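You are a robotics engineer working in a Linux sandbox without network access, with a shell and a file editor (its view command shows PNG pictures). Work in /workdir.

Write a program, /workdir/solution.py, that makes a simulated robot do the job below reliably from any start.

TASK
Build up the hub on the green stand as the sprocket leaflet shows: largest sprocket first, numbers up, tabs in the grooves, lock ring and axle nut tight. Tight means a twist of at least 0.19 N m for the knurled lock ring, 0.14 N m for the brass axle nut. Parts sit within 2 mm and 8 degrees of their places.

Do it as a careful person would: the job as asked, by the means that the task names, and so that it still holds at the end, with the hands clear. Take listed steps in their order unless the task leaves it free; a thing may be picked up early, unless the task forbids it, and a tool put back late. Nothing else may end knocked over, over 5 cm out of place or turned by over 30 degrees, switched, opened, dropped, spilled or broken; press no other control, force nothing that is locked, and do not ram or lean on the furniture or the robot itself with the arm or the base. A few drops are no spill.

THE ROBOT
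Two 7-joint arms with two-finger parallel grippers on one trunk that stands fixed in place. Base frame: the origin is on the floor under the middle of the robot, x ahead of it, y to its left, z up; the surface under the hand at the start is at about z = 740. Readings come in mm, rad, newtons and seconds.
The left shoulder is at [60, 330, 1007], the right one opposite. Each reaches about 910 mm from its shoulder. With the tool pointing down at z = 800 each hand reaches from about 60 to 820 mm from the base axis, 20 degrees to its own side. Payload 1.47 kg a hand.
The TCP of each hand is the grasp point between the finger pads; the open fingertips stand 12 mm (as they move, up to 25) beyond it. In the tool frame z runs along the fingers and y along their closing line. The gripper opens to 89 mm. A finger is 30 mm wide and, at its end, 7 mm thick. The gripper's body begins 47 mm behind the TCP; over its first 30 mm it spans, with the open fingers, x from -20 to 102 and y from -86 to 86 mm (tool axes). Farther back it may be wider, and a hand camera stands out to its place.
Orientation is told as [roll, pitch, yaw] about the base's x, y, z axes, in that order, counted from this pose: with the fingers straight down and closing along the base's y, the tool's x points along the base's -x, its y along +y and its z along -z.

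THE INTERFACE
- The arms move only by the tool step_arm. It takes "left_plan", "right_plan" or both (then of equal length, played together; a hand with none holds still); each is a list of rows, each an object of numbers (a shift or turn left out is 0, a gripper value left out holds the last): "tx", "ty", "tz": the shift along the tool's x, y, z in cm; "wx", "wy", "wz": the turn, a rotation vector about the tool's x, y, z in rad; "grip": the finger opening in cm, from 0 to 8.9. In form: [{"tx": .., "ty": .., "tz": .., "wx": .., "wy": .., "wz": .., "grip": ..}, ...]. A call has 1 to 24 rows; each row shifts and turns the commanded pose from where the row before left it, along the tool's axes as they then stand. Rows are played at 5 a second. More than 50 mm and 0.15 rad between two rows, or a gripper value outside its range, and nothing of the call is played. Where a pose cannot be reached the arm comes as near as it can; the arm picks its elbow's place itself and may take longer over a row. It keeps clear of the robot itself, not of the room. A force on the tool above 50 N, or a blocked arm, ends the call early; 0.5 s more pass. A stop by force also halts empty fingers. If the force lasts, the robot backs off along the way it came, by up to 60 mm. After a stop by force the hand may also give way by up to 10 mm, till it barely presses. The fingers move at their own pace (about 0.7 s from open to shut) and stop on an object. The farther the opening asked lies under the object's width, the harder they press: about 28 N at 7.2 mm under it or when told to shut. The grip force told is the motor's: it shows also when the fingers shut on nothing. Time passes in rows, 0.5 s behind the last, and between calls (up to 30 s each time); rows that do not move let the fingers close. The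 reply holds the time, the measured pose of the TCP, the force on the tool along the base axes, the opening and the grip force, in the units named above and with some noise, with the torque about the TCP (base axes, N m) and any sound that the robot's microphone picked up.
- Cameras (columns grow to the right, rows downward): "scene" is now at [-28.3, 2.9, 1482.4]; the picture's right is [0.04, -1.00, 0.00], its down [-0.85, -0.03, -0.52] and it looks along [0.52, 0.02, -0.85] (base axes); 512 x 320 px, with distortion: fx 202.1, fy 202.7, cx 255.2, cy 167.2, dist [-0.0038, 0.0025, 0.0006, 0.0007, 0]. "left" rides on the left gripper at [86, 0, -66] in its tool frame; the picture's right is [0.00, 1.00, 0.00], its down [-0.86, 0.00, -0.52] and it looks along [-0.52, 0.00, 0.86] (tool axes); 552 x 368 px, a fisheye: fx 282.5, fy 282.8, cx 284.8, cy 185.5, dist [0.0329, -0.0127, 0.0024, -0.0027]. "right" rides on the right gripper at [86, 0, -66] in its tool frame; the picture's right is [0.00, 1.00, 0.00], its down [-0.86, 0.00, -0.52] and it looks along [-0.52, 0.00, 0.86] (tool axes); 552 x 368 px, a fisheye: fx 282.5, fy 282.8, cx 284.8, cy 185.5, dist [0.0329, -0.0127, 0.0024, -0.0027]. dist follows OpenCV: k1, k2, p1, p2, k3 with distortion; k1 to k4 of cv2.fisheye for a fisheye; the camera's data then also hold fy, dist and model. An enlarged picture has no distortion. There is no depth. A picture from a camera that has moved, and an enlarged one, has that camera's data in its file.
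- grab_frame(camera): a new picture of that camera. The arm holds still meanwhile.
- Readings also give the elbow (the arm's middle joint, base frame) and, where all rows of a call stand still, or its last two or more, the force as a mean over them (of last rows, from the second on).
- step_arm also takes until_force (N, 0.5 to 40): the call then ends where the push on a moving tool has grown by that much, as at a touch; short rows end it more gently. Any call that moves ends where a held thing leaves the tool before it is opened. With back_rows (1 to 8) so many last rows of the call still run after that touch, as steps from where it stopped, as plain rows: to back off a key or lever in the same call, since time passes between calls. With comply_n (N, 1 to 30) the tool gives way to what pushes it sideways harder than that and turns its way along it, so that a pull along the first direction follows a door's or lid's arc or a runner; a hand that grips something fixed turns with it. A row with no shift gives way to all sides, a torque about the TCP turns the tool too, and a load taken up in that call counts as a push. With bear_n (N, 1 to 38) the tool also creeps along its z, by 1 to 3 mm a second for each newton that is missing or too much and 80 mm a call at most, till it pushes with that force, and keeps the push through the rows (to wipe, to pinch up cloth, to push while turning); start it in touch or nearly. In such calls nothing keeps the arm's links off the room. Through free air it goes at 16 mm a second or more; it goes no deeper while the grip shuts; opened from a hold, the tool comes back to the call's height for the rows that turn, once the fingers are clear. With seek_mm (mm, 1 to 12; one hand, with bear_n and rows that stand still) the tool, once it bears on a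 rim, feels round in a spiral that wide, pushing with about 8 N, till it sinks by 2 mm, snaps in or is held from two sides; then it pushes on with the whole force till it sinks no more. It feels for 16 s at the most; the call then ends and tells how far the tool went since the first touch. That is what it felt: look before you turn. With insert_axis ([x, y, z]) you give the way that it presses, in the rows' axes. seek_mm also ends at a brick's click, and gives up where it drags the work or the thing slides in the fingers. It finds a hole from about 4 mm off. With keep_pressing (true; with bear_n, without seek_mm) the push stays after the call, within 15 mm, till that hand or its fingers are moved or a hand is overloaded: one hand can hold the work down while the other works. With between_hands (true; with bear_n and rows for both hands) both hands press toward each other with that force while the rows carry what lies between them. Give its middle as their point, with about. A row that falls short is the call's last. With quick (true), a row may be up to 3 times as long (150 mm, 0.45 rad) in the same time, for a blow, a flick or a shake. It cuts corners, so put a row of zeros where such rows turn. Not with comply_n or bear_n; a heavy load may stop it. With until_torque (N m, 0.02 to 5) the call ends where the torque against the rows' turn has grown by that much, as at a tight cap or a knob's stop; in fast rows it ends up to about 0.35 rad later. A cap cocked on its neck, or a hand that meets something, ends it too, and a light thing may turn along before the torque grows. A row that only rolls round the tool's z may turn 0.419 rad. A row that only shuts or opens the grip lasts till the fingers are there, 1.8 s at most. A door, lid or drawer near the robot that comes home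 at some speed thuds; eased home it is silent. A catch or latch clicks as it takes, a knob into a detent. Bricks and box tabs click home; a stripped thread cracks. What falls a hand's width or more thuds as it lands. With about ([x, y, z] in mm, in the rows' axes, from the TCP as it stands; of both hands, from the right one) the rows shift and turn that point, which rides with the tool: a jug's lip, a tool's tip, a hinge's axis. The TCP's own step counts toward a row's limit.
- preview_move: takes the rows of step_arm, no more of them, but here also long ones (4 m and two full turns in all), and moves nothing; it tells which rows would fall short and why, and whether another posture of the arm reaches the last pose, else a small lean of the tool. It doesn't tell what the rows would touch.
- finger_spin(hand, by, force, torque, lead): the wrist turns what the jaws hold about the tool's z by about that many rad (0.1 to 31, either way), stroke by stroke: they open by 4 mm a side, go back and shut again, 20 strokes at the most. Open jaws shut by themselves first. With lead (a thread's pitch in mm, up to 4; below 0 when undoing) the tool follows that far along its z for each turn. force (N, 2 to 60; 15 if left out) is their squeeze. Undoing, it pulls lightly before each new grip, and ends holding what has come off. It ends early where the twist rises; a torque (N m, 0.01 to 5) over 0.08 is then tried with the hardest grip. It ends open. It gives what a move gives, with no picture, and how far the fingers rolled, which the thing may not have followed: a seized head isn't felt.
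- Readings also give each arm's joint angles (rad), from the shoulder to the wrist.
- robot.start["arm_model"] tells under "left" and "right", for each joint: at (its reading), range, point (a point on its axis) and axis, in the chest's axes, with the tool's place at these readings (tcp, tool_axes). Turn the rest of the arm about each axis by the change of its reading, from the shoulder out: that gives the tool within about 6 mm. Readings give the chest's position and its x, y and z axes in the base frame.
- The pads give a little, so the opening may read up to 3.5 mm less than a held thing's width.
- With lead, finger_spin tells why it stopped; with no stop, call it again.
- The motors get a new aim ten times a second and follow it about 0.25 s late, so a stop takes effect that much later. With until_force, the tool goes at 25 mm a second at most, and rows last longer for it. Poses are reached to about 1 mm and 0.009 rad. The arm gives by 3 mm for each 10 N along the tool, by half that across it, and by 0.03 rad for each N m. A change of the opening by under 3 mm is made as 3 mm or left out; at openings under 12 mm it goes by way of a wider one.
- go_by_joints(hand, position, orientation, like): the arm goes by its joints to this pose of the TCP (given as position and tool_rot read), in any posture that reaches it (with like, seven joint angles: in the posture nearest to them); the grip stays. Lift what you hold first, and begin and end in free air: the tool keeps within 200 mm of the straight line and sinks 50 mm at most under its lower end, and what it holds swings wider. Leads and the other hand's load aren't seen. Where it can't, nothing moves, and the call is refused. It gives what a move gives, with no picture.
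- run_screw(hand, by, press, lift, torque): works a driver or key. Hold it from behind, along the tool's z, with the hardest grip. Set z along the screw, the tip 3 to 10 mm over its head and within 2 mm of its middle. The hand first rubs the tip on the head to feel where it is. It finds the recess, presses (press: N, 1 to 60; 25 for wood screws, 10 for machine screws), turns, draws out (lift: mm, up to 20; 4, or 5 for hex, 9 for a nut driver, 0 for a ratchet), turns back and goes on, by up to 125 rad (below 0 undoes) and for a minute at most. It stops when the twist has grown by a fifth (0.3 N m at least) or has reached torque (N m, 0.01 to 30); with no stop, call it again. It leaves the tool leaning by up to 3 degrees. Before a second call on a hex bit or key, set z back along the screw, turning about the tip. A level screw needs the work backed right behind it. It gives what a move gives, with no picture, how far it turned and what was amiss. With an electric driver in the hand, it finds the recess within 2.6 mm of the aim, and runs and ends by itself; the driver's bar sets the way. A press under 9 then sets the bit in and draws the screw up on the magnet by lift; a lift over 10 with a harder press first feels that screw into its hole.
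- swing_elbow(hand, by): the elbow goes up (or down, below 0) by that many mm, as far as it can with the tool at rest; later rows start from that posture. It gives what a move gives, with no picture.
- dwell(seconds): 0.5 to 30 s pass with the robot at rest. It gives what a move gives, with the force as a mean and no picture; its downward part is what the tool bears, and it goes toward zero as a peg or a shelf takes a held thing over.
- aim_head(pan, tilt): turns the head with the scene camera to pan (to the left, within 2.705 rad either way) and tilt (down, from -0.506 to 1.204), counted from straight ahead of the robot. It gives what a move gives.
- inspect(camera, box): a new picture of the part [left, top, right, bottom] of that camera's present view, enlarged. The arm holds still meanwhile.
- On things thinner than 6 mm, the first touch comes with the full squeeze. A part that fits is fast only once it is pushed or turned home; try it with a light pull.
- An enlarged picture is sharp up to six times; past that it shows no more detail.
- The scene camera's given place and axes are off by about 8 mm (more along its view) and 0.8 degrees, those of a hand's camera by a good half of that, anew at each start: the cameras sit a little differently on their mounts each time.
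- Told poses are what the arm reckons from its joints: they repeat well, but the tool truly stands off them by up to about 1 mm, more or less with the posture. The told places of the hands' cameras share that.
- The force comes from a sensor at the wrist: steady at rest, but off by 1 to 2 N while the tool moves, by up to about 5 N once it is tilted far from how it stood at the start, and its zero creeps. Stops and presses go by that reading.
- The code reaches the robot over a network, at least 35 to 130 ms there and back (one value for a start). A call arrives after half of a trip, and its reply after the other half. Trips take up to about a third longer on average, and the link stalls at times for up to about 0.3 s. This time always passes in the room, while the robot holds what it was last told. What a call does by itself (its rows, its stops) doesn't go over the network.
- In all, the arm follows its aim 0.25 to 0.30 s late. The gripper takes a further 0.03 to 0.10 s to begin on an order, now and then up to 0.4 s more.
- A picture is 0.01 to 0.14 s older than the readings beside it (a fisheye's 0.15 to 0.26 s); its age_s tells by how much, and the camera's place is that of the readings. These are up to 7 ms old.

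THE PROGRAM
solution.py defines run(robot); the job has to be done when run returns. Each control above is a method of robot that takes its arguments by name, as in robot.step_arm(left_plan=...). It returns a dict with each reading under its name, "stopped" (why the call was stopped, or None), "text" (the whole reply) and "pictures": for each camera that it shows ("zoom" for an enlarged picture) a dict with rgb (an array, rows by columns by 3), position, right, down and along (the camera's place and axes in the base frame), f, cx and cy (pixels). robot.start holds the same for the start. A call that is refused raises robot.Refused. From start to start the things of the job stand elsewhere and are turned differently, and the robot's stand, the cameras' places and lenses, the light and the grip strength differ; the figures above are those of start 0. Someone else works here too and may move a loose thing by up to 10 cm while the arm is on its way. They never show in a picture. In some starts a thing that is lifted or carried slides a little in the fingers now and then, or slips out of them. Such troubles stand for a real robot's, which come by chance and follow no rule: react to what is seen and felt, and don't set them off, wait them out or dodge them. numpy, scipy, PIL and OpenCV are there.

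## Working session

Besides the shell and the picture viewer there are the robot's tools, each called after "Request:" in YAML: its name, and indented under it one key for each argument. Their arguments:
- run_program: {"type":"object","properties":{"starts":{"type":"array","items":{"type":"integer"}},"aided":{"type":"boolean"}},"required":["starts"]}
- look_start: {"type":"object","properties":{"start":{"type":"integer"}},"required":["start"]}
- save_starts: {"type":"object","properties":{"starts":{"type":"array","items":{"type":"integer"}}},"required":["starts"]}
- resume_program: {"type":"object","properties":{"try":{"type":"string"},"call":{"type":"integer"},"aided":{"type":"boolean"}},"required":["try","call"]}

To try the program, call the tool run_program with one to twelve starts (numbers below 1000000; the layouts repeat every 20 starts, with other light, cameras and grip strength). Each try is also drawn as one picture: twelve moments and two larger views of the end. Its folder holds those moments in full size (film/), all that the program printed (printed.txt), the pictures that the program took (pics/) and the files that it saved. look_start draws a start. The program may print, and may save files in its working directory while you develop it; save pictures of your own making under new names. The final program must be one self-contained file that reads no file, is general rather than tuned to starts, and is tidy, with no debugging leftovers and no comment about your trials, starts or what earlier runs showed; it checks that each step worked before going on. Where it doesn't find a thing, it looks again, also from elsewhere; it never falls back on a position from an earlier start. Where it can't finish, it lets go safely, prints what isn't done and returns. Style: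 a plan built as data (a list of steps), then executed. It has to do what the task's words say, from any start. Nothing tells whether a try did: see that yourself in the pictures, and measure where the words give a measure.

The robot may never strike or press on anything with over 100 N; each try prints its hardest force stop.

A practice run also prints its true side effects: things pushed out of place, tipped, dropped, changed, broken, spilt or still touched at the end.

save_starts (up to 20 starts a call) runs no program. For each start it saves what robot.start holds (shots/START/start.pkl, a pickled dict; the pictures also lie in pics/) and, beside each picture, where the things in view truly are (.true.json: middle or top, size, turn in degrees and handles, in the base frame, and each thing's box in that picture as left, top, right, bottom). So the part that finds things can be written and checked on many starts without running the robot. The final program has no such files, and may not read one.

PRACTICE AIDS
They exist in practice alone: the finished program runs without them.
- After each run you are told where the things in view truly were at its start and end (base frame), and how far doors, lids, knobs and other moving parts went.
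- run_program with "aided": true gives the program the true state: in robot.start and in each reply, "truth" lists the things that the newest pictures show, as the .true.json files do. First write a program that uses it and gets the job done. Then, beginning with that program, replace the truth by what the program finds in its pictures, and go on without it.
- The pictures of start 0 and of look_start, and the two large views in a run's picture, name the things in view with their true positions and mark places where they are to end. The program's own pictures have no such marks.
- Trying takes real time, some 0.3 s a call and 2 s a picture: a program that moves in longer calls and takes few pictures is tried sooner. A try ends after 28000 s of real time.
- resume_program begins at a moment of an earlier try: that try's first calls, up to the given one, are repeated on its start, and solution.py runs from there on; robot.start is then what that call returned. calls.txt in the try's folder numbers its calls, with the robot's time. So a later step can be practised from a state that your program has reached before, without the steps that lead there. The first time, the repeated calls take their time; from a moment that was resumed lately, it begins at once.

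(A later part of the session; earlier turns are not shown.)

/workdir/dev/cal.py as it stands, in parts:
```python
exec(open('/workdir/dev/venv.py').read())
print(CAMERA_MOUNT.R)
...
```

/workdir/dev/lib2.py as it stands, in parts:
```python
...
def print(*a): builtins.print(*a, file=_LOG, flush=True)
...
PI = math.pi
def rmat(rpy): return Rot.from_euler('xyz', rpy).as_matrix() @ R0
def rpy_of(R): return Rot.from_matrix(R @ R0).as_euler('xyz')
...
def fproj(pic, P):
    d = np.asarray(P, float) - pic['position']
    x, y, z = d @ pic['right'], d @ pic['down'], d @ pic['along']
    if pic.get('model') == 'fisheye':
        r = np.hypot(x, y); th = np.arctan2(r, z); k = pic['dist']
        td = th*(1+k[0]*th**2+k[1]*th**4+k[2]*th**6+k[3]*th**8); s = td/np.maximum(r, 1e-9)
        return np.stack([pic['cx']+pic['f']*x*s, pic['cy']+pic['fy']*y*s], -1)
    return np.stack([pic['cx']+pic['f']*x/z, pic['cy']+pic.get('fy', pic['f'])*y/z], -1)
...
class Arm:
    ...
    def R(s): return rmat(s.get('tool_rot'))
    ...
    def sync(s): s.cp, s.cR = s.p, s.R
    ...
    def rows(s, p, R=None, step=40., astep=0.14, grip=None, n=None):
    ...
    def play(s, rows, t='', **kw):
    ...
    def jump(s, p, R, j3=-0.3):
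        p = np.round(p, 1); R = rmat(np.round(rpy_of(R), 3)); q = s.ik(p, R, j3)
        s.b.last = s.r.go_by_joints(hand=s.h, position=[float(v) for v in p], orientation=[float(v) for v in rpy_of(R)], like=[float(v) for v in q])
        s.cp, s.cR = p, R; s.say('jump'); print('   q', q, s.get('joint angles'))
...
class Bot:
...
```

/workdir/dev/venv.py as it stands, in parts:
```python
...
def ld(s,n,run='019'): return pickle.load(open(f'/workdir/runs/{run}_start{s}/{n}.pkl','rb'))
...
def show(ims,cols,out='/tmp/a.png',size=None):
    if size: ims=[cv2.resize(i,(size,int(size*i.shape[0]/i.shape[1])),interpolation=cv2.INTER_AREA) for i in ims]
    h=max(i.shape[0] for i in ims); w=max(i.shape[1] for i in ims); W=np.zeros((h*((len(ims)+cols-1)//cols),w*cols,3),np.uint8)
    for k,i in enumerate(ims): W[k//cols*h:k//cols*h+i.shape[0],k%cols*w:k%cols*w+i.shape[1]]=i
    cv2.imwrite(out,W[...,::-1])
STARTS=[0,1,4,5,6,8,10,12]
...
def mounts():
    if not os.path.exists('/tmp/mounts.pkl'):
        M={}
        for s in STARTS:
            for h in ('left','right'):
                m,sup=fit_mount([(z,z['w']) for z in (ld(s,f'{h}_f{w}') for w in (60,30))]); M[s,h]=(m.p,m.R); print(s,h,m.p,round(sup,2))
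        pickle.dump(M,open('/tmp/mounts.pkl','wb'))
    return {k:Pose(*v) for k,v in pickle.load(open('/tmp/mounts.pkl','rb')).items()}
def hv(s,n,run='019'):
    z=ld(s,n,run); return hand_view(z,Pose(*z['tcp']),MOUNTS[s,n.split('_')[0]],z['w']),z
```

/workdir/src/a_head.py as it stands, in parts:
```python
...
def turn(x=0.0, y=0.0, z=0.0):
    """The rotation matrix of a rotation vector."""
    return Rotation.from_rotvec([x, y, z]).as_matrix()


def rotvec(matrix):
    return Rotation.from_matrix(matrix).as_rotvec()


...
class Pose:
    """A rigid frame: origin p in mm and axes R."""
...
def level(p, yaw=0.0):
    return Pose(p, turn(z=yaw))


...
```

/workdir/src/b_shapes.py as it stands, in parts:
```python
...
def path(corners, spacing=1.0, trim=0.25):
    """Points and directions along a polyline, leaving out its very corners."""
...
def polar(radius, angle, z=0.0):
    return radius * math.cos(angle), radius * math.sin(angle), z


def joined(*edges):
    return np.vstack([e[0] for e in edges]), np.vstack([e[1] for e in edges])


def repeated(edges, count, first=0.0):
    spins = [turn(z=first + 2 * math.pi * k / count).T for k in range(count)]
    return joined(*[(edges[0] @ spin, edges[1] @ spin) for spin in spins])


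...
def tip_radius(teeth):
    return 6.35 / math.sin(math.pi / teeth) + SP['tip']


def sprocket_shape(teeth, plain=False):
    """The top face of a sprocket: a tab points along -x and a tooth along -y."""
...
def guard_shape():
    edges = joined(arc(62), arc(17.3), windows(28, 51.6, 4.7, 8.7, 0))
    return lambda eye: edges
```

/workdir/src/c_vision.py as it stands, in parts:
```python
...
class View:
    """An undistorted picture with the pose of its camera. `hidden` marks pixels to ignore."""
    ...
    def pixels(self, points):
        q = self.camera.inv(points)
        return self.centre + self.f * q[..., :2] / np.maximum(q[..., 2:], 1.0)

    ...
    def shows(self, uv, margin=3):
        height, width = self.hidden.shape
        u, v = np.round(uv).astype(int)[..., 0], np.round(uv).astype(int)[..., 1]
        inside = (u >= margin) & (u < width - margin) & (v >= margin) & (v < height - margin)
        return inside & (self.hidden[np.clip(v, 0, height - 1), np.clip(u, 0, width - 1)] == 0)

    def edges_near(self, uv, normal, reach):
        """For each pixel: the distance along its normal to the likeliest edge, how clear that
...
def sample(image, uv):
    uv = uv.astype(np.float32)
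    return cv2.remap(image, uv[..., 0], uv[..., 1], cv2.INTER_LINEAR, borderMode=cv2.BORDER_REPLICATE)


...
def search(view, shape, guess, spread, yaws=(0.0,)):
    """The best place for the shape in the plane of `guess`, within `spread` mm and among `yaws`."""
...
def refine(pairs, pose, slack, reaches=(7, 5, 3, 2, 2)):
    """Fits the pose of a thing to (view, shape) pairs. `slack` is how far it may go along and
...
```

View /tmp/a.png

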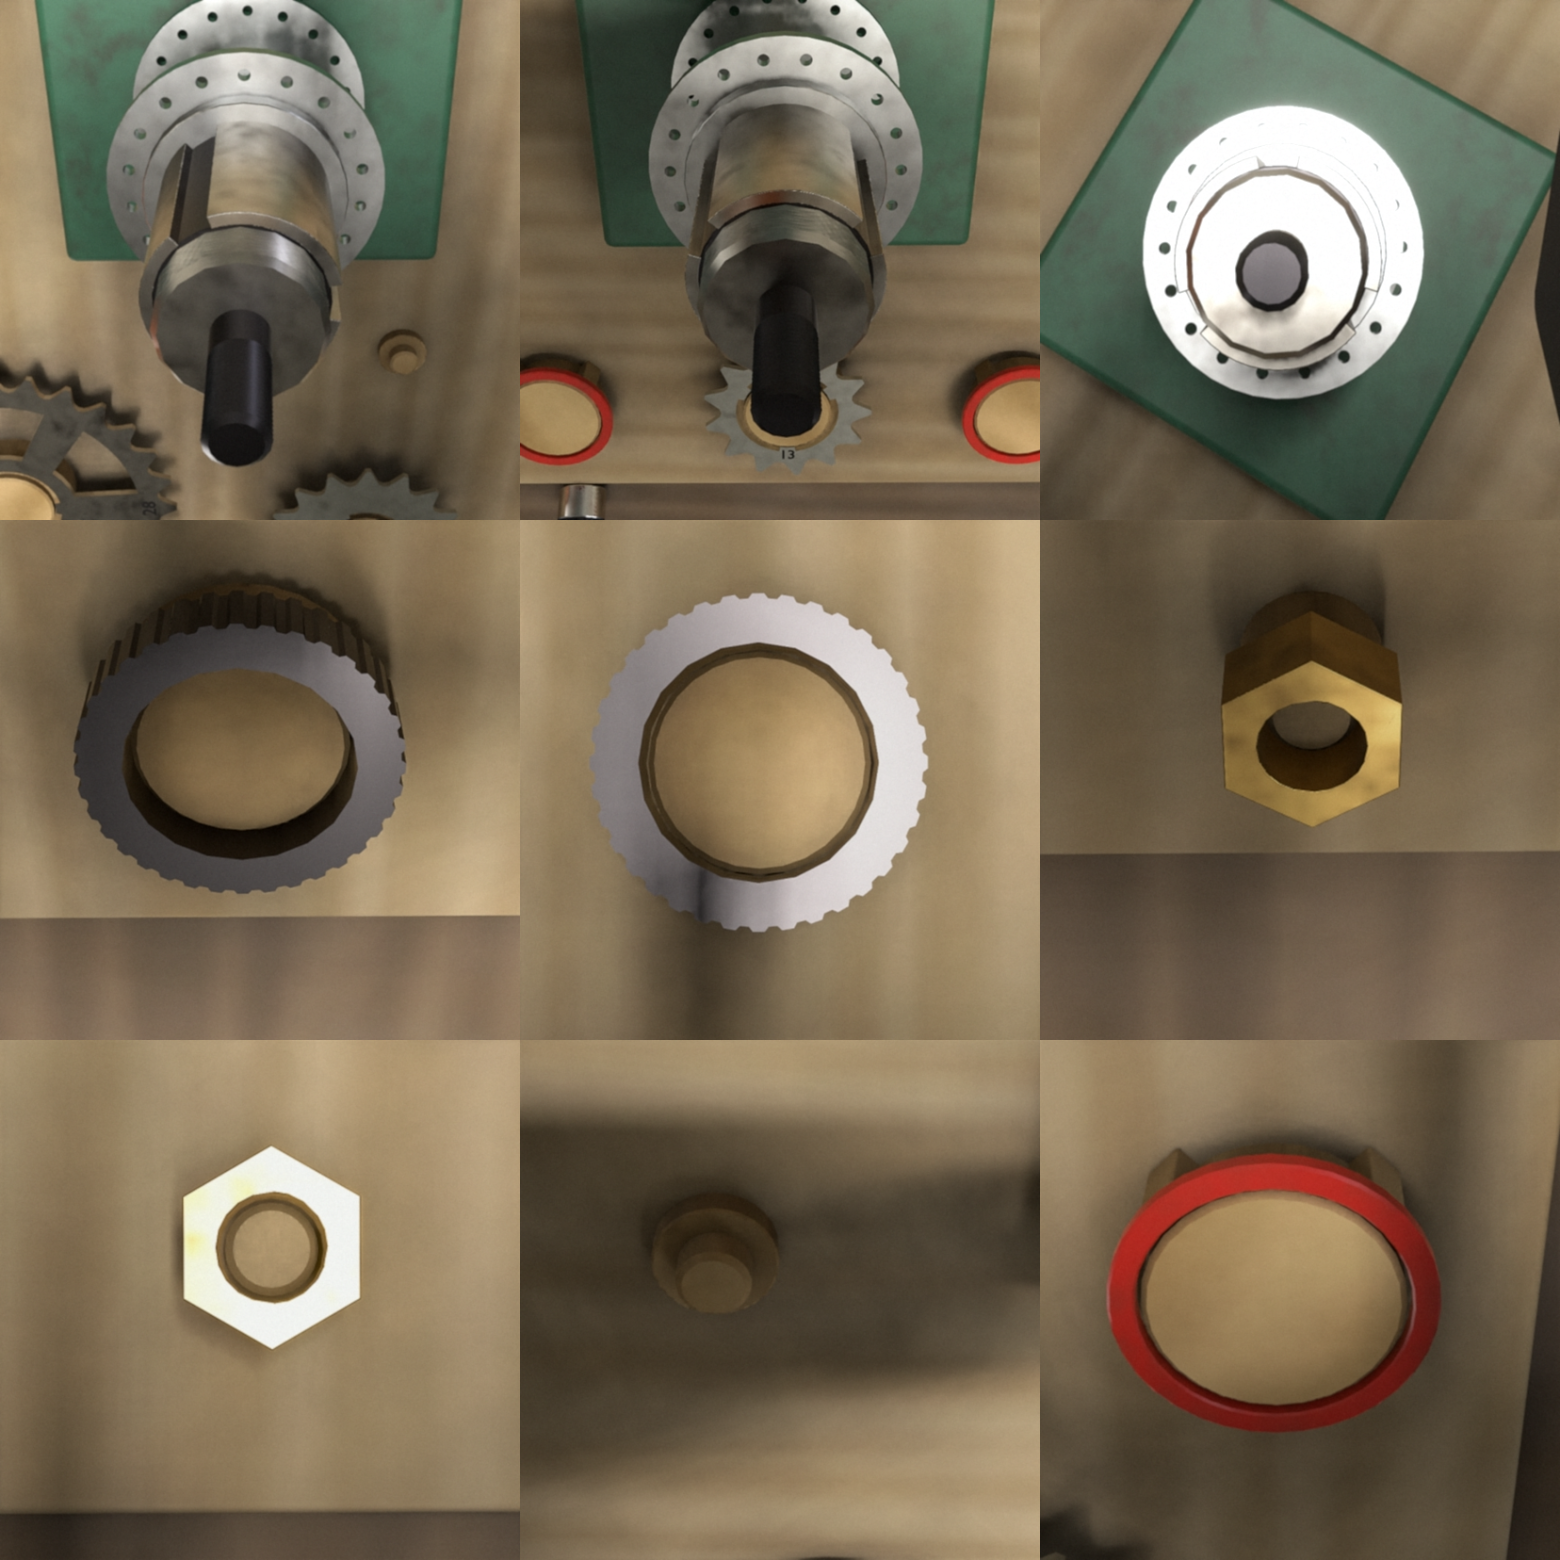

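View /workdir/start0/pics/000_scene.png

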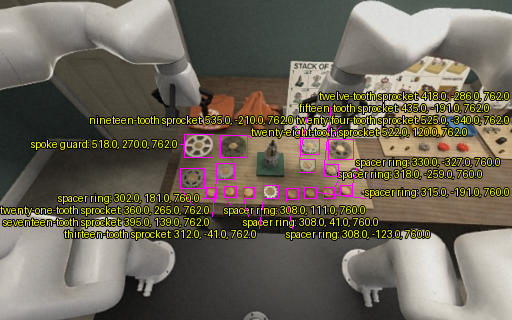

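```bash
cd /workdir; cat > dev/bundle.py <<'E'
exec(open('/workdir/dev/venv.py').read())
from scipy.spatial import cKDTree
MOUNTS=mounts()
def bundle(insts, make, par, free, reaches=(6,4,3,2,2), verbose=True):
    """insts: list of dict(views=[...], pose, prior=Pose, slack=[6], key). make(par,key)->shape."""
    for reach in reaches:
        n=len(free); Hs=np.eye(n)*1e-2; gs=np.zeros(n); back=[]; res=[]
        for I in insts:
            pose=I['pose']; rows=[];offs=[];cl=[]
            for view in I['views']:
                eye=pose.inv(view.camera.p); P,T=make(par,I['key'])(eye)
                ok=view.shows(view.pixels(pose(P)),reach+3); P,T=P[ok],T[ok]
                uv=view.pixels(pose(P)); N=(view.pixels(pose(P+0.01*T))-uv)[:,::-1]*[1,-1]; N/=np.linalg.norm(N,axis=1,keepdims=True)+1e-12
                off,clear,rise=view.edges_near(uv,N,reach)
                pull=np.stack([((view.pixels(pose(P+0.01*a))-uv)*N).sum(1)*100 for a in np.eye(3)],1)
                D=[]
                for k in free:
                    q=dict(par); q[k]+=0.004; P2,_=make(q,I['key'])(eye); j=cKDTree(P2).query(P)[1]
                    d=((view.pixels(pose(P2[j]))-uv)*N).sum(1)/0.004; d[np.linalg.norm(P2[j]-P,axis=1)>0.15]=0; D.append(d)
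                rows.append(np.column_stack([pull,np.cross(P,pull),rise]+D)); offs.append(off); cl.append(clear)
            A=np.vstack(rows); off=np.concatenate(offs); clear=np.concatenate(cl)
            dev=I['prior'].inv*pose; mv=np.r_[dev.p,rotvec(dev.R),0]
            S=np.diag(np.r_[1/np.array(I['slack'])**2,4.0])*np.diag([30]*6+[1])
            step=np.zeros(7)
            for wd in reach*np.array([0.6,0.4,0.3]):
                w=clear**2/(1+((off-A[:,:7]@step)/wd)**2)**2
                step=np.linalg.solve(A[:,:7].T*w@A[:,:7]+S,A[:,:7].T*w@off-S@mv)
            Hh=A.T*w@A; g=A.T*w@off; Hpp=Hh[:7,:7]+S; gp=g[:7]-S@mv; Hi=np.linalg.inv(Hpp)
            Hs+=Hh[7:,7:]-Hh[7:,:7]@Hi@Hh[:7,7:]; gs+=g[7:]-Hh[7:,:7]@Hi@gp; back.append((Hi,gp,Hh[:7,7:]))
            I['support']=np.mean((abs(off-A[:,:7]@step)<0.9)&(clear>0.3)); I['glare']=step[6]
        d=np.linalg.solve(Hs,gs) if n else np.zeros(0)
        for k,v in zip(free,d): par[k]+=v
        for I,(Hi,gp,B) in zip(insts,back):
            st=Hi@(gp-B@d); I['pose']=I['pose']*Pose(st[:3],turn(*st[3:6]))
        if verbose: print(reach,{k:round(par[k],3) for k in free},'sup',np.round(np.mean([I['support'] for I in insts]),3))
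    return par
def rect(view,pose,half,cell,z=0):
    x,y=np.meshgrid(np.arange(-half,half,cell),-np.arange(-half,half,cell)); uv=view.pixels(pose(np.stack([x,y,0*x+z],-1)))
    return sample(view.rgb,uv)*view.shows(uv)[...,None]
E
cat > /tmp/v.py <<'E'
exec(open('/workdir/dev/bundle.py').read())
ims=[]
for n,N,C in (('left_guard',0,(518,270)),('left_28',28,(522,120)),('right_24',24,(525,-340)),('left_21',21,(360,265)),('right_19',19,(535,-210)),('right_12top',12,(418,-286))):
    acc=0
    for s in STARTS:
        v,z=hv(s,n); sh=sprocket_shape(N) if N else guard_shape()
        p=search(v,sh,level(z['P']),4); p,sup=refine([(v,sh)],p,[3,3,1,.005,.005,.03])
        half=(tip_radius(N) if N else 62)+2
        im=rect(v,p,half,half/330).astype(np.float32); g=np.sqrt(sum(cv2.Sobel(cv2.GaussianBlur(np.sqrt(im/255),(0,0),1),-1,i,1-i)**2 for i in (0,1)).sum(2)); acc=acc+g/(g+0.3)
    im=np.repeat(np.clip(acc/8*350,0,255).astype(np.uint8)[...,None],3,2).copy()
    P,_=sh(None)
    for x,y,_ in P: cv2.circle(im,(int(round((x+half)/half*330)),int(round((half-y)/half*330))),1,(255,0,0),-1)
    ims.append(im)
show(ims,3)
E
python3 /tmp/v.py
```

```text
(no output)
```

View /tmp/a.png

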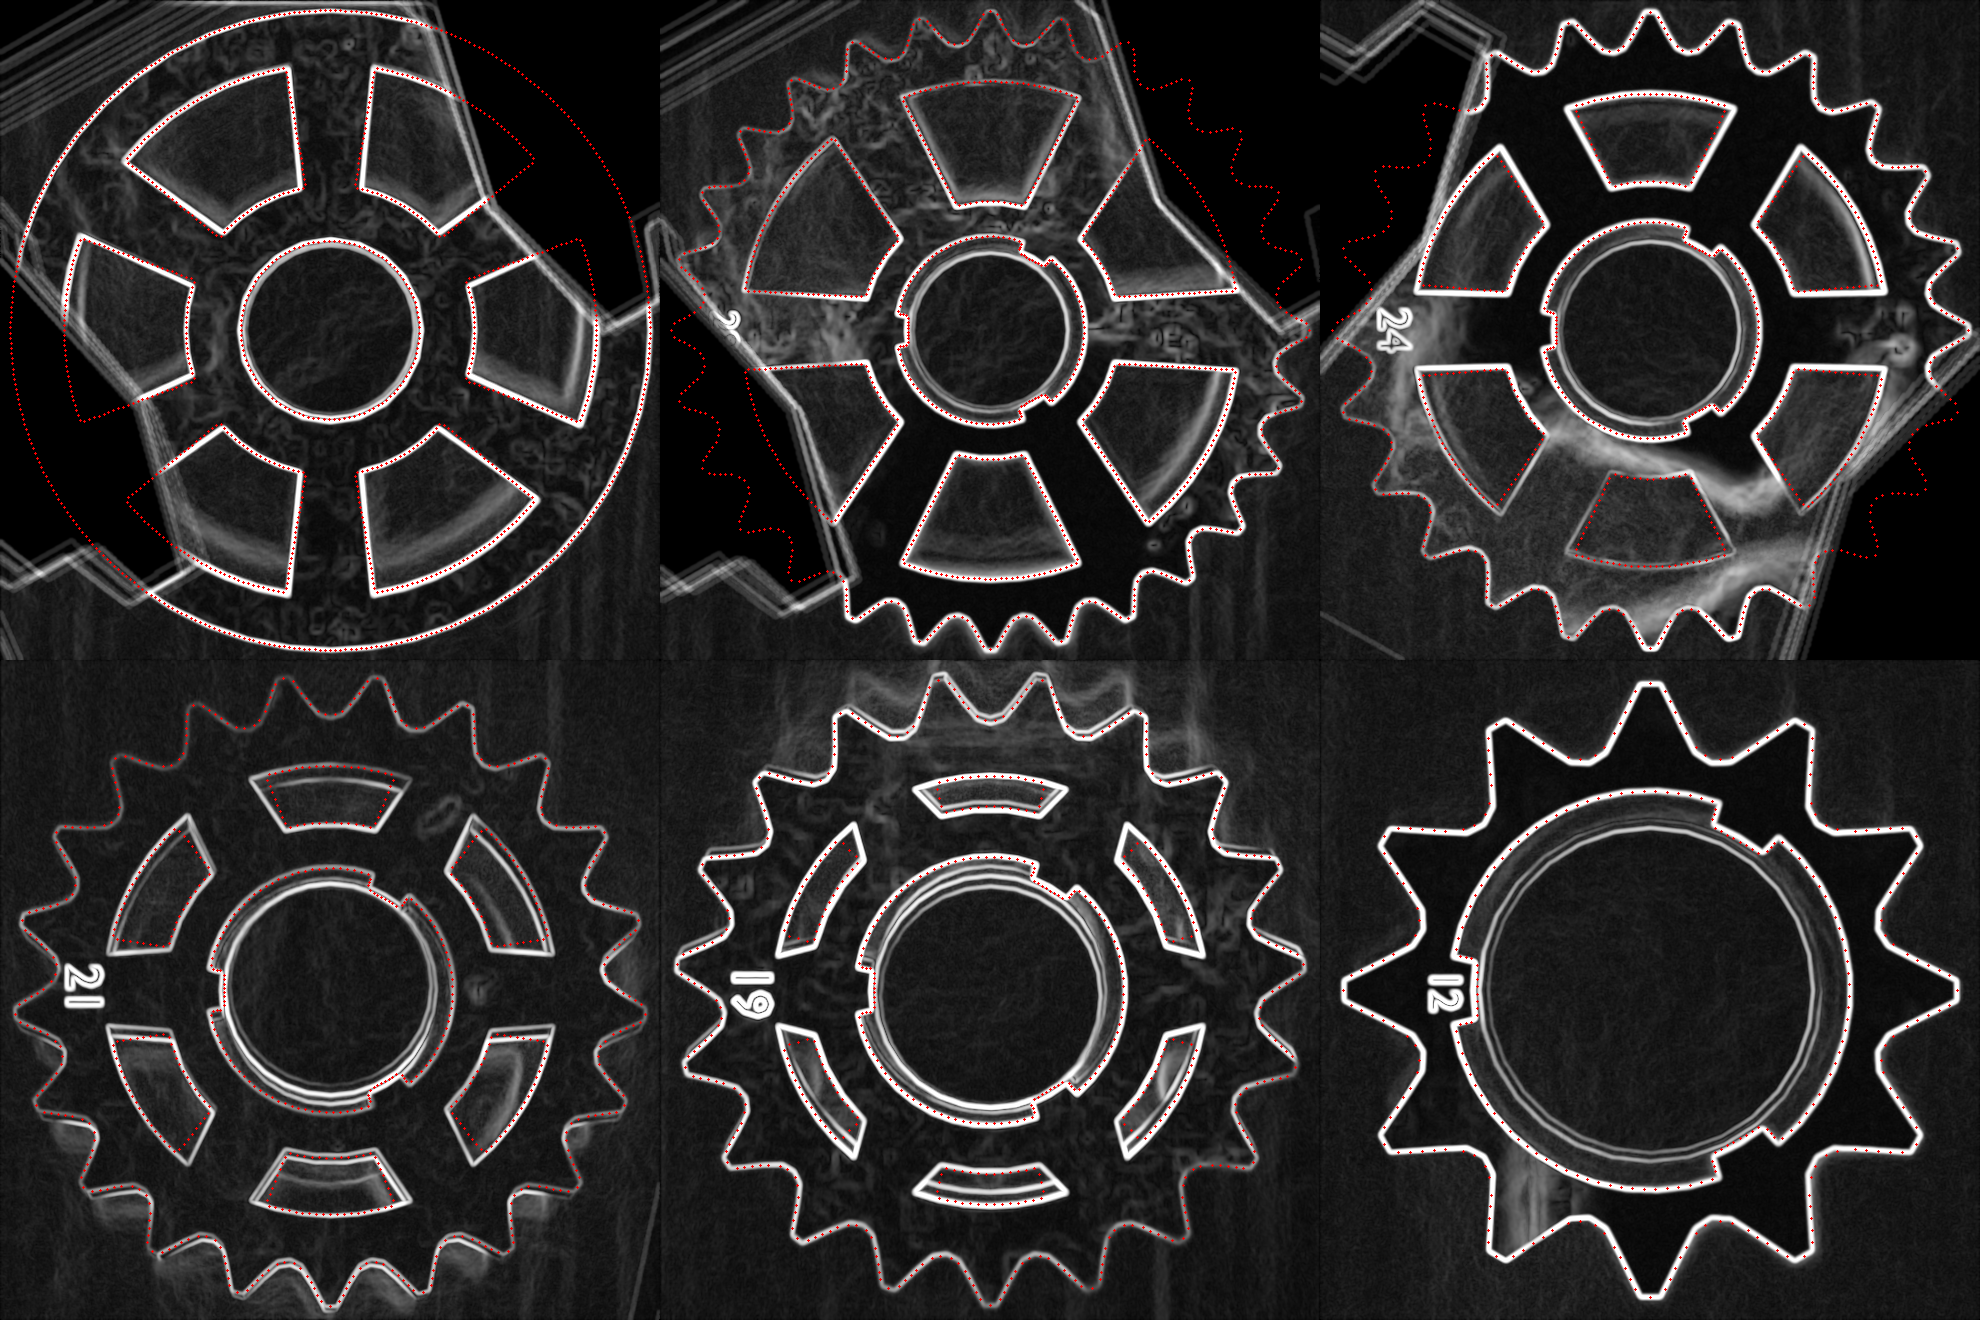

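```bash
cd /workdir; cat > dev/sh1.py <<'E'
def backwards(edges):
    return edges[0], -edges[1]

def plate(outline, thickness):
    points, tangents = outline
    outward = np.cross(tangents, UP)
    def seen(eye):
        facing = ((eye - points) * outward).sum(1) > 0.1 * np.linalg.norm(eye - points, axis=1)
        return joined(outline, (points[facing] - thickness * UP, tangents[facing]))
    return seen

def windows(inner, outer, a, b, first):
    return repeated(joined(arc(inner, 0, -a, a), arc(outer, 0, b, -b),
                           path([polar(inner, a), polar(outer, b)]), path([polar(outer, -b), polar(inner, -a)])), 6, first)

def spr(g, teeth):
    if teeth==0: return plate(joined(arc(g['go']), backwards(arc(g['gb'])), windows(g['gi'], g['gw'], g['ga']/g['gi'], g['gc']/g['gw'], 0)), g['t'])
    pitch, half = 6.35 / math.sin(math.pi / teeth), math.pi / teeth
    flank = [(pitch + g['tip'], g['th'], 0), polar(pitch + g['r1'], half - g['f1']/pitch), polar(pitch + g['root'], half)]
    tooth = path([np.multiply(q, [1, -1, 1]) for q in flank[::-1]] + flank)
    edges = [repeated(tooth, teeth, -math.pi / 2)]
    side = g['tw'] / g['tab']
    tab = path([polar(g['bore'], -side), polar(g['tab'], -side), polar(g['tab'], side), polar(g['bore'], side)], 0.6)
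    edges.append(backwards(repeated(joined(tab, arc(g['bore'], 0, side, 2 * math.pi / 3 - side)), 3, math.pi)))
    if teeth >= 19:
        edges.append(windows(g['wi'], pitch + g['wo'], g[f'a{teeth}']/g['wi'], g[f'b{teeth}']/(pitch + g['wo']), math.pi / 6))
    return plate(joined(*edges), g['t'])
E
cat > /tmp/v.py <<'E'
exec(open('/workdir/dev/bundle.py').read()); exec(open('/workdir/dev/sh1.py').read())
g=dict(tip=2.2, th=0.95, r1=-2.6, f1=2.5, root=-3.875, bore=17.3, tab=15.3, tw=2.7, wi=23.8, wo=-10.8,t=2.0,go=62,gb=17.3,gi=28,gw=51.6,ga=9.4,gc=18.2)
for N in (28,24,21,19): g[f'a{N}']=6.5; g[f'b{N}']=0.37*(6.35/math.sin(math.pi/N)-10.8)
insts=[]
for n,N in (('left_guard',0),('left_28',28),('right_24',24),('left_21',21),('right_19',19),('left_17',17),('right_15',15),('right_12',12),('right_12top',12)):
    for s in STARTS:
        if (s,n.split('_')[0]) in ((1,'right'),(5,'left')): continue
        v,z=hv(s,n); sh=spr(g,N)
        p=search(v,sh,level(z['P']),4); insts.append(dict(views=[v],pose=p,prior=level(z['P']),slack=[3,3,.4,.004,.004,.03],key=N,n=n,s=s))
bundle(insts,spr,g,[],(5,4)); bundle(insts,spr,g,list(g),(5,4,3,2,2,2))
for n in dict.fromkeys(I['n'] for I in insts):
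    d=np.array([np.r_[(I['prior'].inv*I['pose']).p,rotvec(I['pose'].R)*1000,I['support'],I['glare']] for I in insts if I['n']==n]); print(n,d.mean(0),d.std(0))
print({N:(g[f'a{N}']/g['wi']*57.3,g[f'b{N}']/(6.35/math.sin(math.pi/N)+g['wo'])*57.3) for N in (28,24,21,19)},g['ga']/g['gi']*57.3,g['gc']/g['gw']*57.3)
pickle.dump(g,open('/tmp/g.pkl','wb'))
E
time python3 /tmp/v.py
```

```text
5 {} sup 0.7
4 {} sup 0.709
5 {'tip': np.float64(2.318), 'th': np.float64(0.934), 'r1': np.float64(-2.962), 'f1': np.float64(2.188), 'root': np.float64(-3.95), 'bore': np.float64(17.355), 'tab': np.float64(15.399), 'tw': np.float64(2.675), 'wi': np.float64(23.586), 'wo': np.float64(-10.793), 't': np.float64(1.885), 'go': np.float64(61.53), 'gb': np.float64(17.44), 'gi': np.float64(27.837), 'gw': np.float64(51.563), 'ga': np.float64(8.673), 'gc': np.float64(18.713), 'a28': np.float64(6.367), 'b28': np.float64(16.609), 'a24': np.float64(6.397), 'b24': np.float64(13.767), 'a21': np.float64(6.345), 'b21': np.float64(11.499), 'a19': np.float64(6.368), 'b19': np.float64(9.933)} sup 0.7
4 {'tip': np.float64(2.312), 'th': np.float64(0.888), 'r1': np.float64(-3.196), 'f1': np.float64(2.04), 'root': np.float64(-3.949), 'bore': np.float64(17.418), 'tab': np.float64(15.497), 'tw': np.float64(2.642), 'wi': np.float64(23.515), 'wo': np.float64(-10.759), 't': np.float64(1.848), 'go': np.float64(61.477), 'gb': np.float64(17.493), 'gi': np.float64(27.789), 'gw': np.float64(51.608), 'ga': np.float64(8.654), 'gc': np.float64(18.803), 'a28': np.float64(6.371), 'b28': np.float64(16.633), 'a24': np.float64(6.402), 'b24': np.float64(13.73), 'a21': np.float64(6.363), 'b21': np.float64(11.477), 'a19': np.float64(6.429), 'b19': np.float64(9.908)} sup 0.821
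3 {'tip': np.float64(2.278), 'th': np.float64(0.855), 'r1': np.float64(-3.207), 'f1': np.float64(2.075), 'root': np.float64(-4.033), 'bore': np.float64(17.466), 'tab': np.float64(15.592), 'tw': np.float64(2.616), 'wi': np.float64(23.467), 'wo': np.float64(-10.722), 't': np.float64(1.858), 'go': np.float64(61.46), 'gb': np.float64(17.511), 'gi': np.float64(27.773), 'gw': np.float64(51.648), 'ga': np.float64(8.66), 'gc': np.float64(18.84), 'a28': np.float64(6.392), 'b28': np.float64(16.69), 'a24': np.float64(6.42), 'b24': np.float64(13.77), 'a21': np.float64(6.393), 'b21': np.float64(11.531), 'a19': np.float64(6.442), 'b19': np.float64(9.986)} sup 0.856
2 {'tip': np.float64(2.26), 'th': np.float64(0.842), 'r1': np.float64(-3.257), 'f1': np.float64(2.062), 'root': np.float64(-4.03), 'bore': np.float64(17.487), 'tab': np.float64(15.638), 'tw': np.float64(2.604), 'wi': np.float64(23.443), 'wo': np.float64(-10.704), 't': np.float64(1.889), 'go': np.float64(61.477), 'gb': np.float64(17.492), 'gi': np.float64(27.789), 'gw': np.float64(51.67), 'ga': np.float64(8.65), 'gc': np.float64(18.833), 'a28': np.float64(6.402), 'b28': np.float64(16.718), 'a24': np.float64(6.429), 'b24': np.float64(13.796), 'a21': np.float64(6.407), 'b21': np.float64(11.562), 'a19': np.float64(6.447), 'b19': np.float64(10.03)} sup 0.875
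2 {'tip': np.float64(2.247), 'th': np.float64(0.834), 'r1': np.float64(-3.276), 'f1': np.float64(2.063), 'root': np.float64(-4.043), 'bore': np.float64(17.501), 'tab': np.float64(15.665), 'tw': np.float64(2.598), 'wi': np.float64(23.429), 'wo': np.float64(-10.692), 't': np.float64(1.905), 'go': np.float64(61.495), 'gb': np.float64(17.468), 'gi': np.float64(27.809), 'gw': np.float64(51.681), 'ga': np.float64(8.639), 'gc': np.float64(18.82), 'a28': np.float64(6.409), 'b28': np.float64(16.737), 'a24': np.float64(6.435), 'b24': np.float64(13.816), 'a21': np.float64(6.414), 'b21': np.float64(11.581), 'a19': np.float64(6.449), 'b19': np.float64(10.059)} sup 0.877
2 {'tip': np.float64(2.24), 'th': np.float64(0.83), 'r1': np.float64(-3.273), 'f1': np.float64(2.076), 'root': np.float64(-4.058), 'bore': np.float64(17.509), 'tab': np.float64(15.683), 'tw': np.float64(2.594), 'wi': np.float64(23.421), 'wo': np.float64(-10.684), 't': np.float64(1.915), 'go': np.float64(61.511), 'gb': np.float64(17.445), 'gi': np.float64(27.825), 'gw': np.float64(51.686), 'ga': np.float64(8.631), 'gc': np.float64(18.805), 'a28': np.float64(6.414), 'b28': np.float64(16.749), 'a24': np.float64(6.438), 'b24': np.float64(13.828), 'a21': np.float64(6.42), 'b21': np.float64(11.594), 'a19': np.float64(6.451), 'b19': np.float64(10.074)} sup 0.878
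left_guard [-0.18  0.5   0.   -0.01  0.31  1.2   0.87  0.1 ] [0.65 0.63 0.11 0.23 0.1  0.99 0.02 0.08]
left_28 [-0.31  0.44 -0.07 -0.12 -0.    0.52  0.88  0.12] [0.2  0.55 0.06 0.08 0.04 0.84 0.04 0.13]
right_24 [ 0.03  0.08 -0.11  0.08  0.02  0.87  0.89 -0.03] [0.42 0.29 0.05 0.06 0.04 1.69 0.02 0.1 ]
left_21 [-0.18  0.79 -0.03 -0.16  0.31  2.58  0.88  0.11] [0.22 0.48 0.1  0.44 0.15 0.85 0.02 0.07]
right_19 [ 0.08 -0.37  0.03  0.06  0.05  0.35  0.9   0.04] [0.56 0.46 0.22 0.85 0.23 1.09 0.02 0.07]
left_17 [-0.12  1.87  0.05  0.13  0.12  2.59  0.88  0.05] [0.28 0.53 0.04 0.16 0.09 0.78 0.03 0.06]
right_15 [ 0.11  0.67  0.02 -0.02  0.07  0.78  0.91 -0.06] [0.51 0.4  0.09 0.34 0.08 0.97 0.02 0.06]
right_12 [ 0.18  0.88  0.04 -0.17  0.06  0.93  0.88 -0.15] [0.59 0.45 0.1  0.35 0.07 1.07 0.02 0.06]
right_12top [-0.08  0.85  0.04  0.02 -0.02  0.97  0.79 -0.2 ] [0.53 0.47 0.09 0.02 0.02 1.03 0.02 0.15]
{28: (np.float64(15.69114548806265), np.float64(20.849195668116106)), 24: (np.float64(15.751502849519085), np.float64(20.870574838107913)), 21: (np.float64(15.70565086180315), np.float64(20.81181831507234)), 19: (np.float64(15.782194164135705), np.float64(20.69396480141023))} 17.77285788211275 20.847034271051147
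real	0m12.711s
user	0m19.237s
sys	0m0.602s
```

```bash
cd /workdir; cat > /tmp/v.py <<'E'
exec(open('/workdir/dev/venv.py').read())
def head_view(p): return View(p,Pose(p['position'],np.array([p['right'],p['down'],p['along']]).T))
ims=[]
for s in STARTS:
    sc,T,D,_=ld(s,'scene'); vs=[head_view(ld(s,f'sv{i}{j}')) for i in (0,1) for j in (0,1,2)]
    m=Map(vs,level(D+[435,-40,755],-math.pi/2),(500,260),1.05)
    ims.append(m.rgb[::-1].astype(np.uint8))
print([v.rgb.shape for v in vs],[round(v.f) for v in vs],vs[0].camera.p)
show(ims,2)
E
time python3 /tmp/v.py
```

```text
[(320, 512, 3), (320, 512, 3), (320, 512, 3), (320, 512, 3), (320, 512, 3), (320, 512, 3)] [1244, 1247, 1247, 1244, 1247, 1247] [ -23.5  -11.1 1488.3]
real	0m3.504s
user	0m3.559s
sys	0m0.294s
```

View /tmp/a.png

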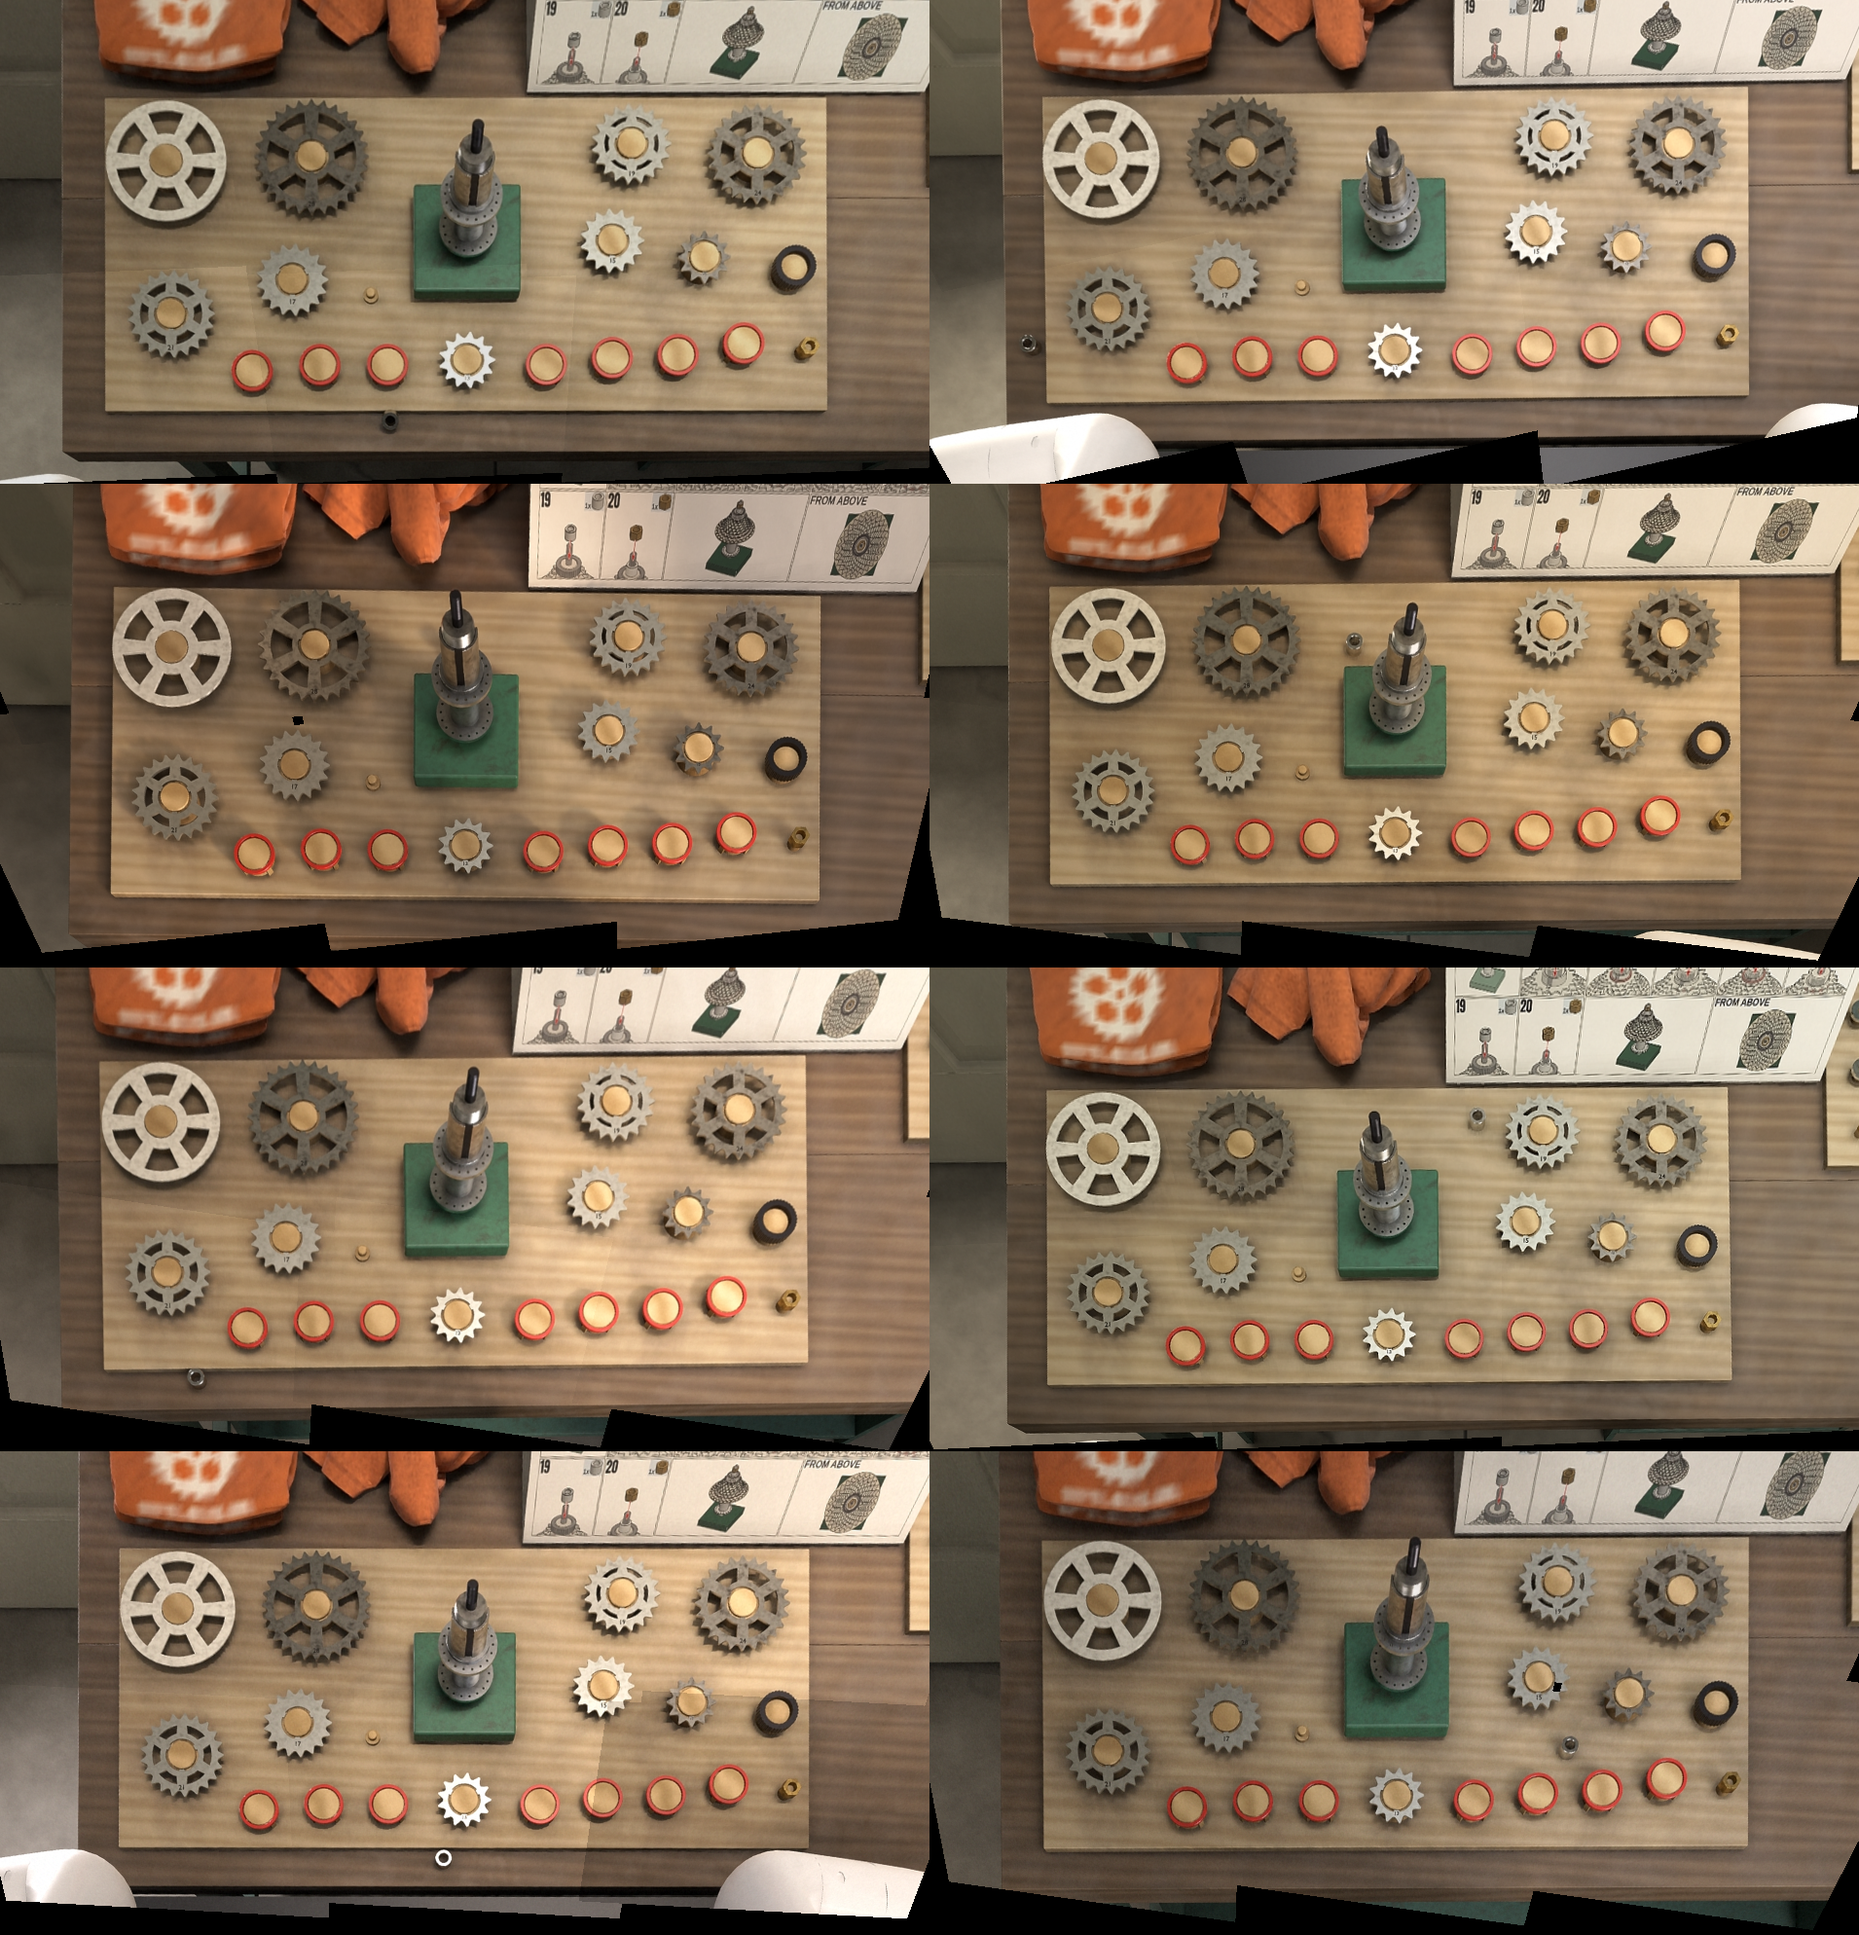

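```bash
cd /workdir; python3 - <<'E'
import pickle,numpy as np
s=pickle.load(open('shots/0/start.pkl','rb'))
print(list(s)); 
for h in ('left','right'): print(h,s['arm_model'][h])
print({k:(v if k!='rgb' else v.shape) for k,v in s['pictures']['scene'].items()})
print({k:(v if k!='rgb' else v.shape) for k,v in s['pictures']['left'].items()})
E
cat > dev/e17.py <<'E'
def run(robot):
    b = Bot(robot); L, R = b.L, b.Rt
    R.jump([280, -480, 1020], rmat((0,0,-PI/2)))
    cam=np.array([-28,3,1482.]); P=np.array([380,-20,1050.]); d=(P-cam)/np.linalg.norm(P-cam)
    z=np.array([0,-1.,0]); z-=d*(z@d); z/=np.linalg.norm(z)
    for i,x in enumerate((-d, np.cross(z,d))):
        Rm=np.array([x,np.cross(z,x),z]).T
        try:
            b.last=robot.go_by_joints(hand='left',position=list(map(float,P)),orientation=list(map(float,rpy_of(Rm)))); L.sync()
        except robot.Refused as e: print(e); continue
        for w in (89,47,20):
            L.play([{'grip':w/10},{},{}]); sc=robot.start['pictures']['scene']
            u,v=fproj(sc,P-z*110); z_=dict(robot.inspect(camera='scene',box=[int(u-80),int(v-55),int(u+80),int(v+55)])['pictures']['zoom']); z_['tcp']=(L.p,L.R); pickle.dump(z_,open(f'g{i}{w}.pkl','wb'))
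E
cat dev/lib2.py dev/e17.py > solution.py
```

```text
['stopped', 'text', 'time', 'left_position', 'left_tool_rot', 'left_wrist_force', 'left_torque', 'left_grip_width', 'left_finger_force', 'left_joint angles', 'left_elbow', 'right_position', 'right_tool_rot', 'right_wrist_force', 'right_torque', 'right_grip_width', 'right_finger_force', 'right_joint angles', 'right_elbow', 'chest position', 'chest axes', 'head pan, tilt', 'pictures', 'arm_model']
left {'at': [1.32052, -0.44087, -0.89413, 2.14501, -0.35133, 1.29992, -2.56825], 'range': [[-3.05433, 3.05433], [-2.02458, 2.05949], [-3.05433, 3.05433], [-0.05236, 3.15905], [-3.05433, 3.05433], [-1.65806, 3.10669], [-3.05433, 3.05433]], 'point': [[60.0, 330.0, 0.0], [60.0, 330.0, 0.0], [29.0, 451.2, 265.0], [76.0, 432.5, 279.0], [384.1, 265.3, 257.7], [384.1, 265.3, 257.7], [447.9, 223.9, 160.8]], 'axis': [[0.0, 0.0, -1.0], [0.9688, 0.2477, 0.0], [0.1057, -0.4135, -0.9043], [0.432, 0.8382, -0.3328], [-0.8094, 0.5231, 0.2668], [0.5425, 0.8401, -0.0012], [-0.0001, 0.0014, 1.0]], 'slides': [False, False, False, False, False, False, False], 'tcp': [448.0, 223.7, 11.0], 'tool_axes': [[-1.0, 0.0001, -0.0001], [0.0001, 1.0, -0.0014], [0.0001, -0.0014, -1.0]]}
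right {'at': [1.41389, -0.50807, -0.86062, 2.17503, -0.38973, 1.33291, -2.42496], 'range': [[-3.05433, 3.05433], [-2.02458, 2.05949], [-3.05433, 3.05433], [-0.05236, 3.15905], [-3.05433, 3.05433], [-1.65806, 3.10669], [-3.05433, 3.05433]], 'point': [[60.0, -330.0, 0.0], [60.0, -330.0, 0.0], [37.7, -470.8, 256.0], [81.7, -447.5, 272.6], [364.7, -239.9, 261.7], [364.7, -239.9, 261.7], [422.1, -189.9, 164.7]], 'axis': [[0.0, 0.0, 1.0], [-0.9877, 0.1562, 0.0], [-0.076, -0.4805, 0.8737], [-0.5405, 0.7562, 0.3689], [0.7327, 0.6385, -0.2354], [-0.6571, 0.7538, -0.0004], [0.0005, -0.0001, -1.0]], 'slides': [False, False, False, False, False, False, False], 'tcp': [422.1, -190.0, 14.9], 'tool_axes': [[-1.0, -0.0002, -0.0005], [-0.0002, 1.0, -0.0001], [0.0005, -0.0001, -1.0]]}
{'position': array([ -28.3,    2.9, 1482.4]), 'right': array([ 0.04  , -0.9992,  0.    ]), 'down': array([-0.8523, -0.0341, -0.522 ]), 'along': array([ 0.5216,  0.0209, -0.8529]), 'f': 202.1, 'cx': 255.2, 'cy': 167.2, 'fy': 202.7, 'dist': array([-0.0038,  0.0025,  0.0006,  0.0007,  0.    ]), 'model': 'radial', 'age_s': 0.043, 'rgb': (320, 512, 3)}
{'position': array([ 361.7,  223.2, 1084.5]), 'right': array([-0.0025,  1.    , -0.0024]), 'down': array([0.8562, 0.0034, 0.5167]), 'along': array([ 5.167e-01, -8.000e-04, -8.562e-01]), 'f': 282.5, 'cx': 284.8, 'cy': 185.5, 'fy': 282.8, 'dist': array([ 0.0329, -0.0127,  0.0024, -0.0027]), 'model': 'fisheye', 'age_s': 0.185, 'rgb': (368, 552, 3)}
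```

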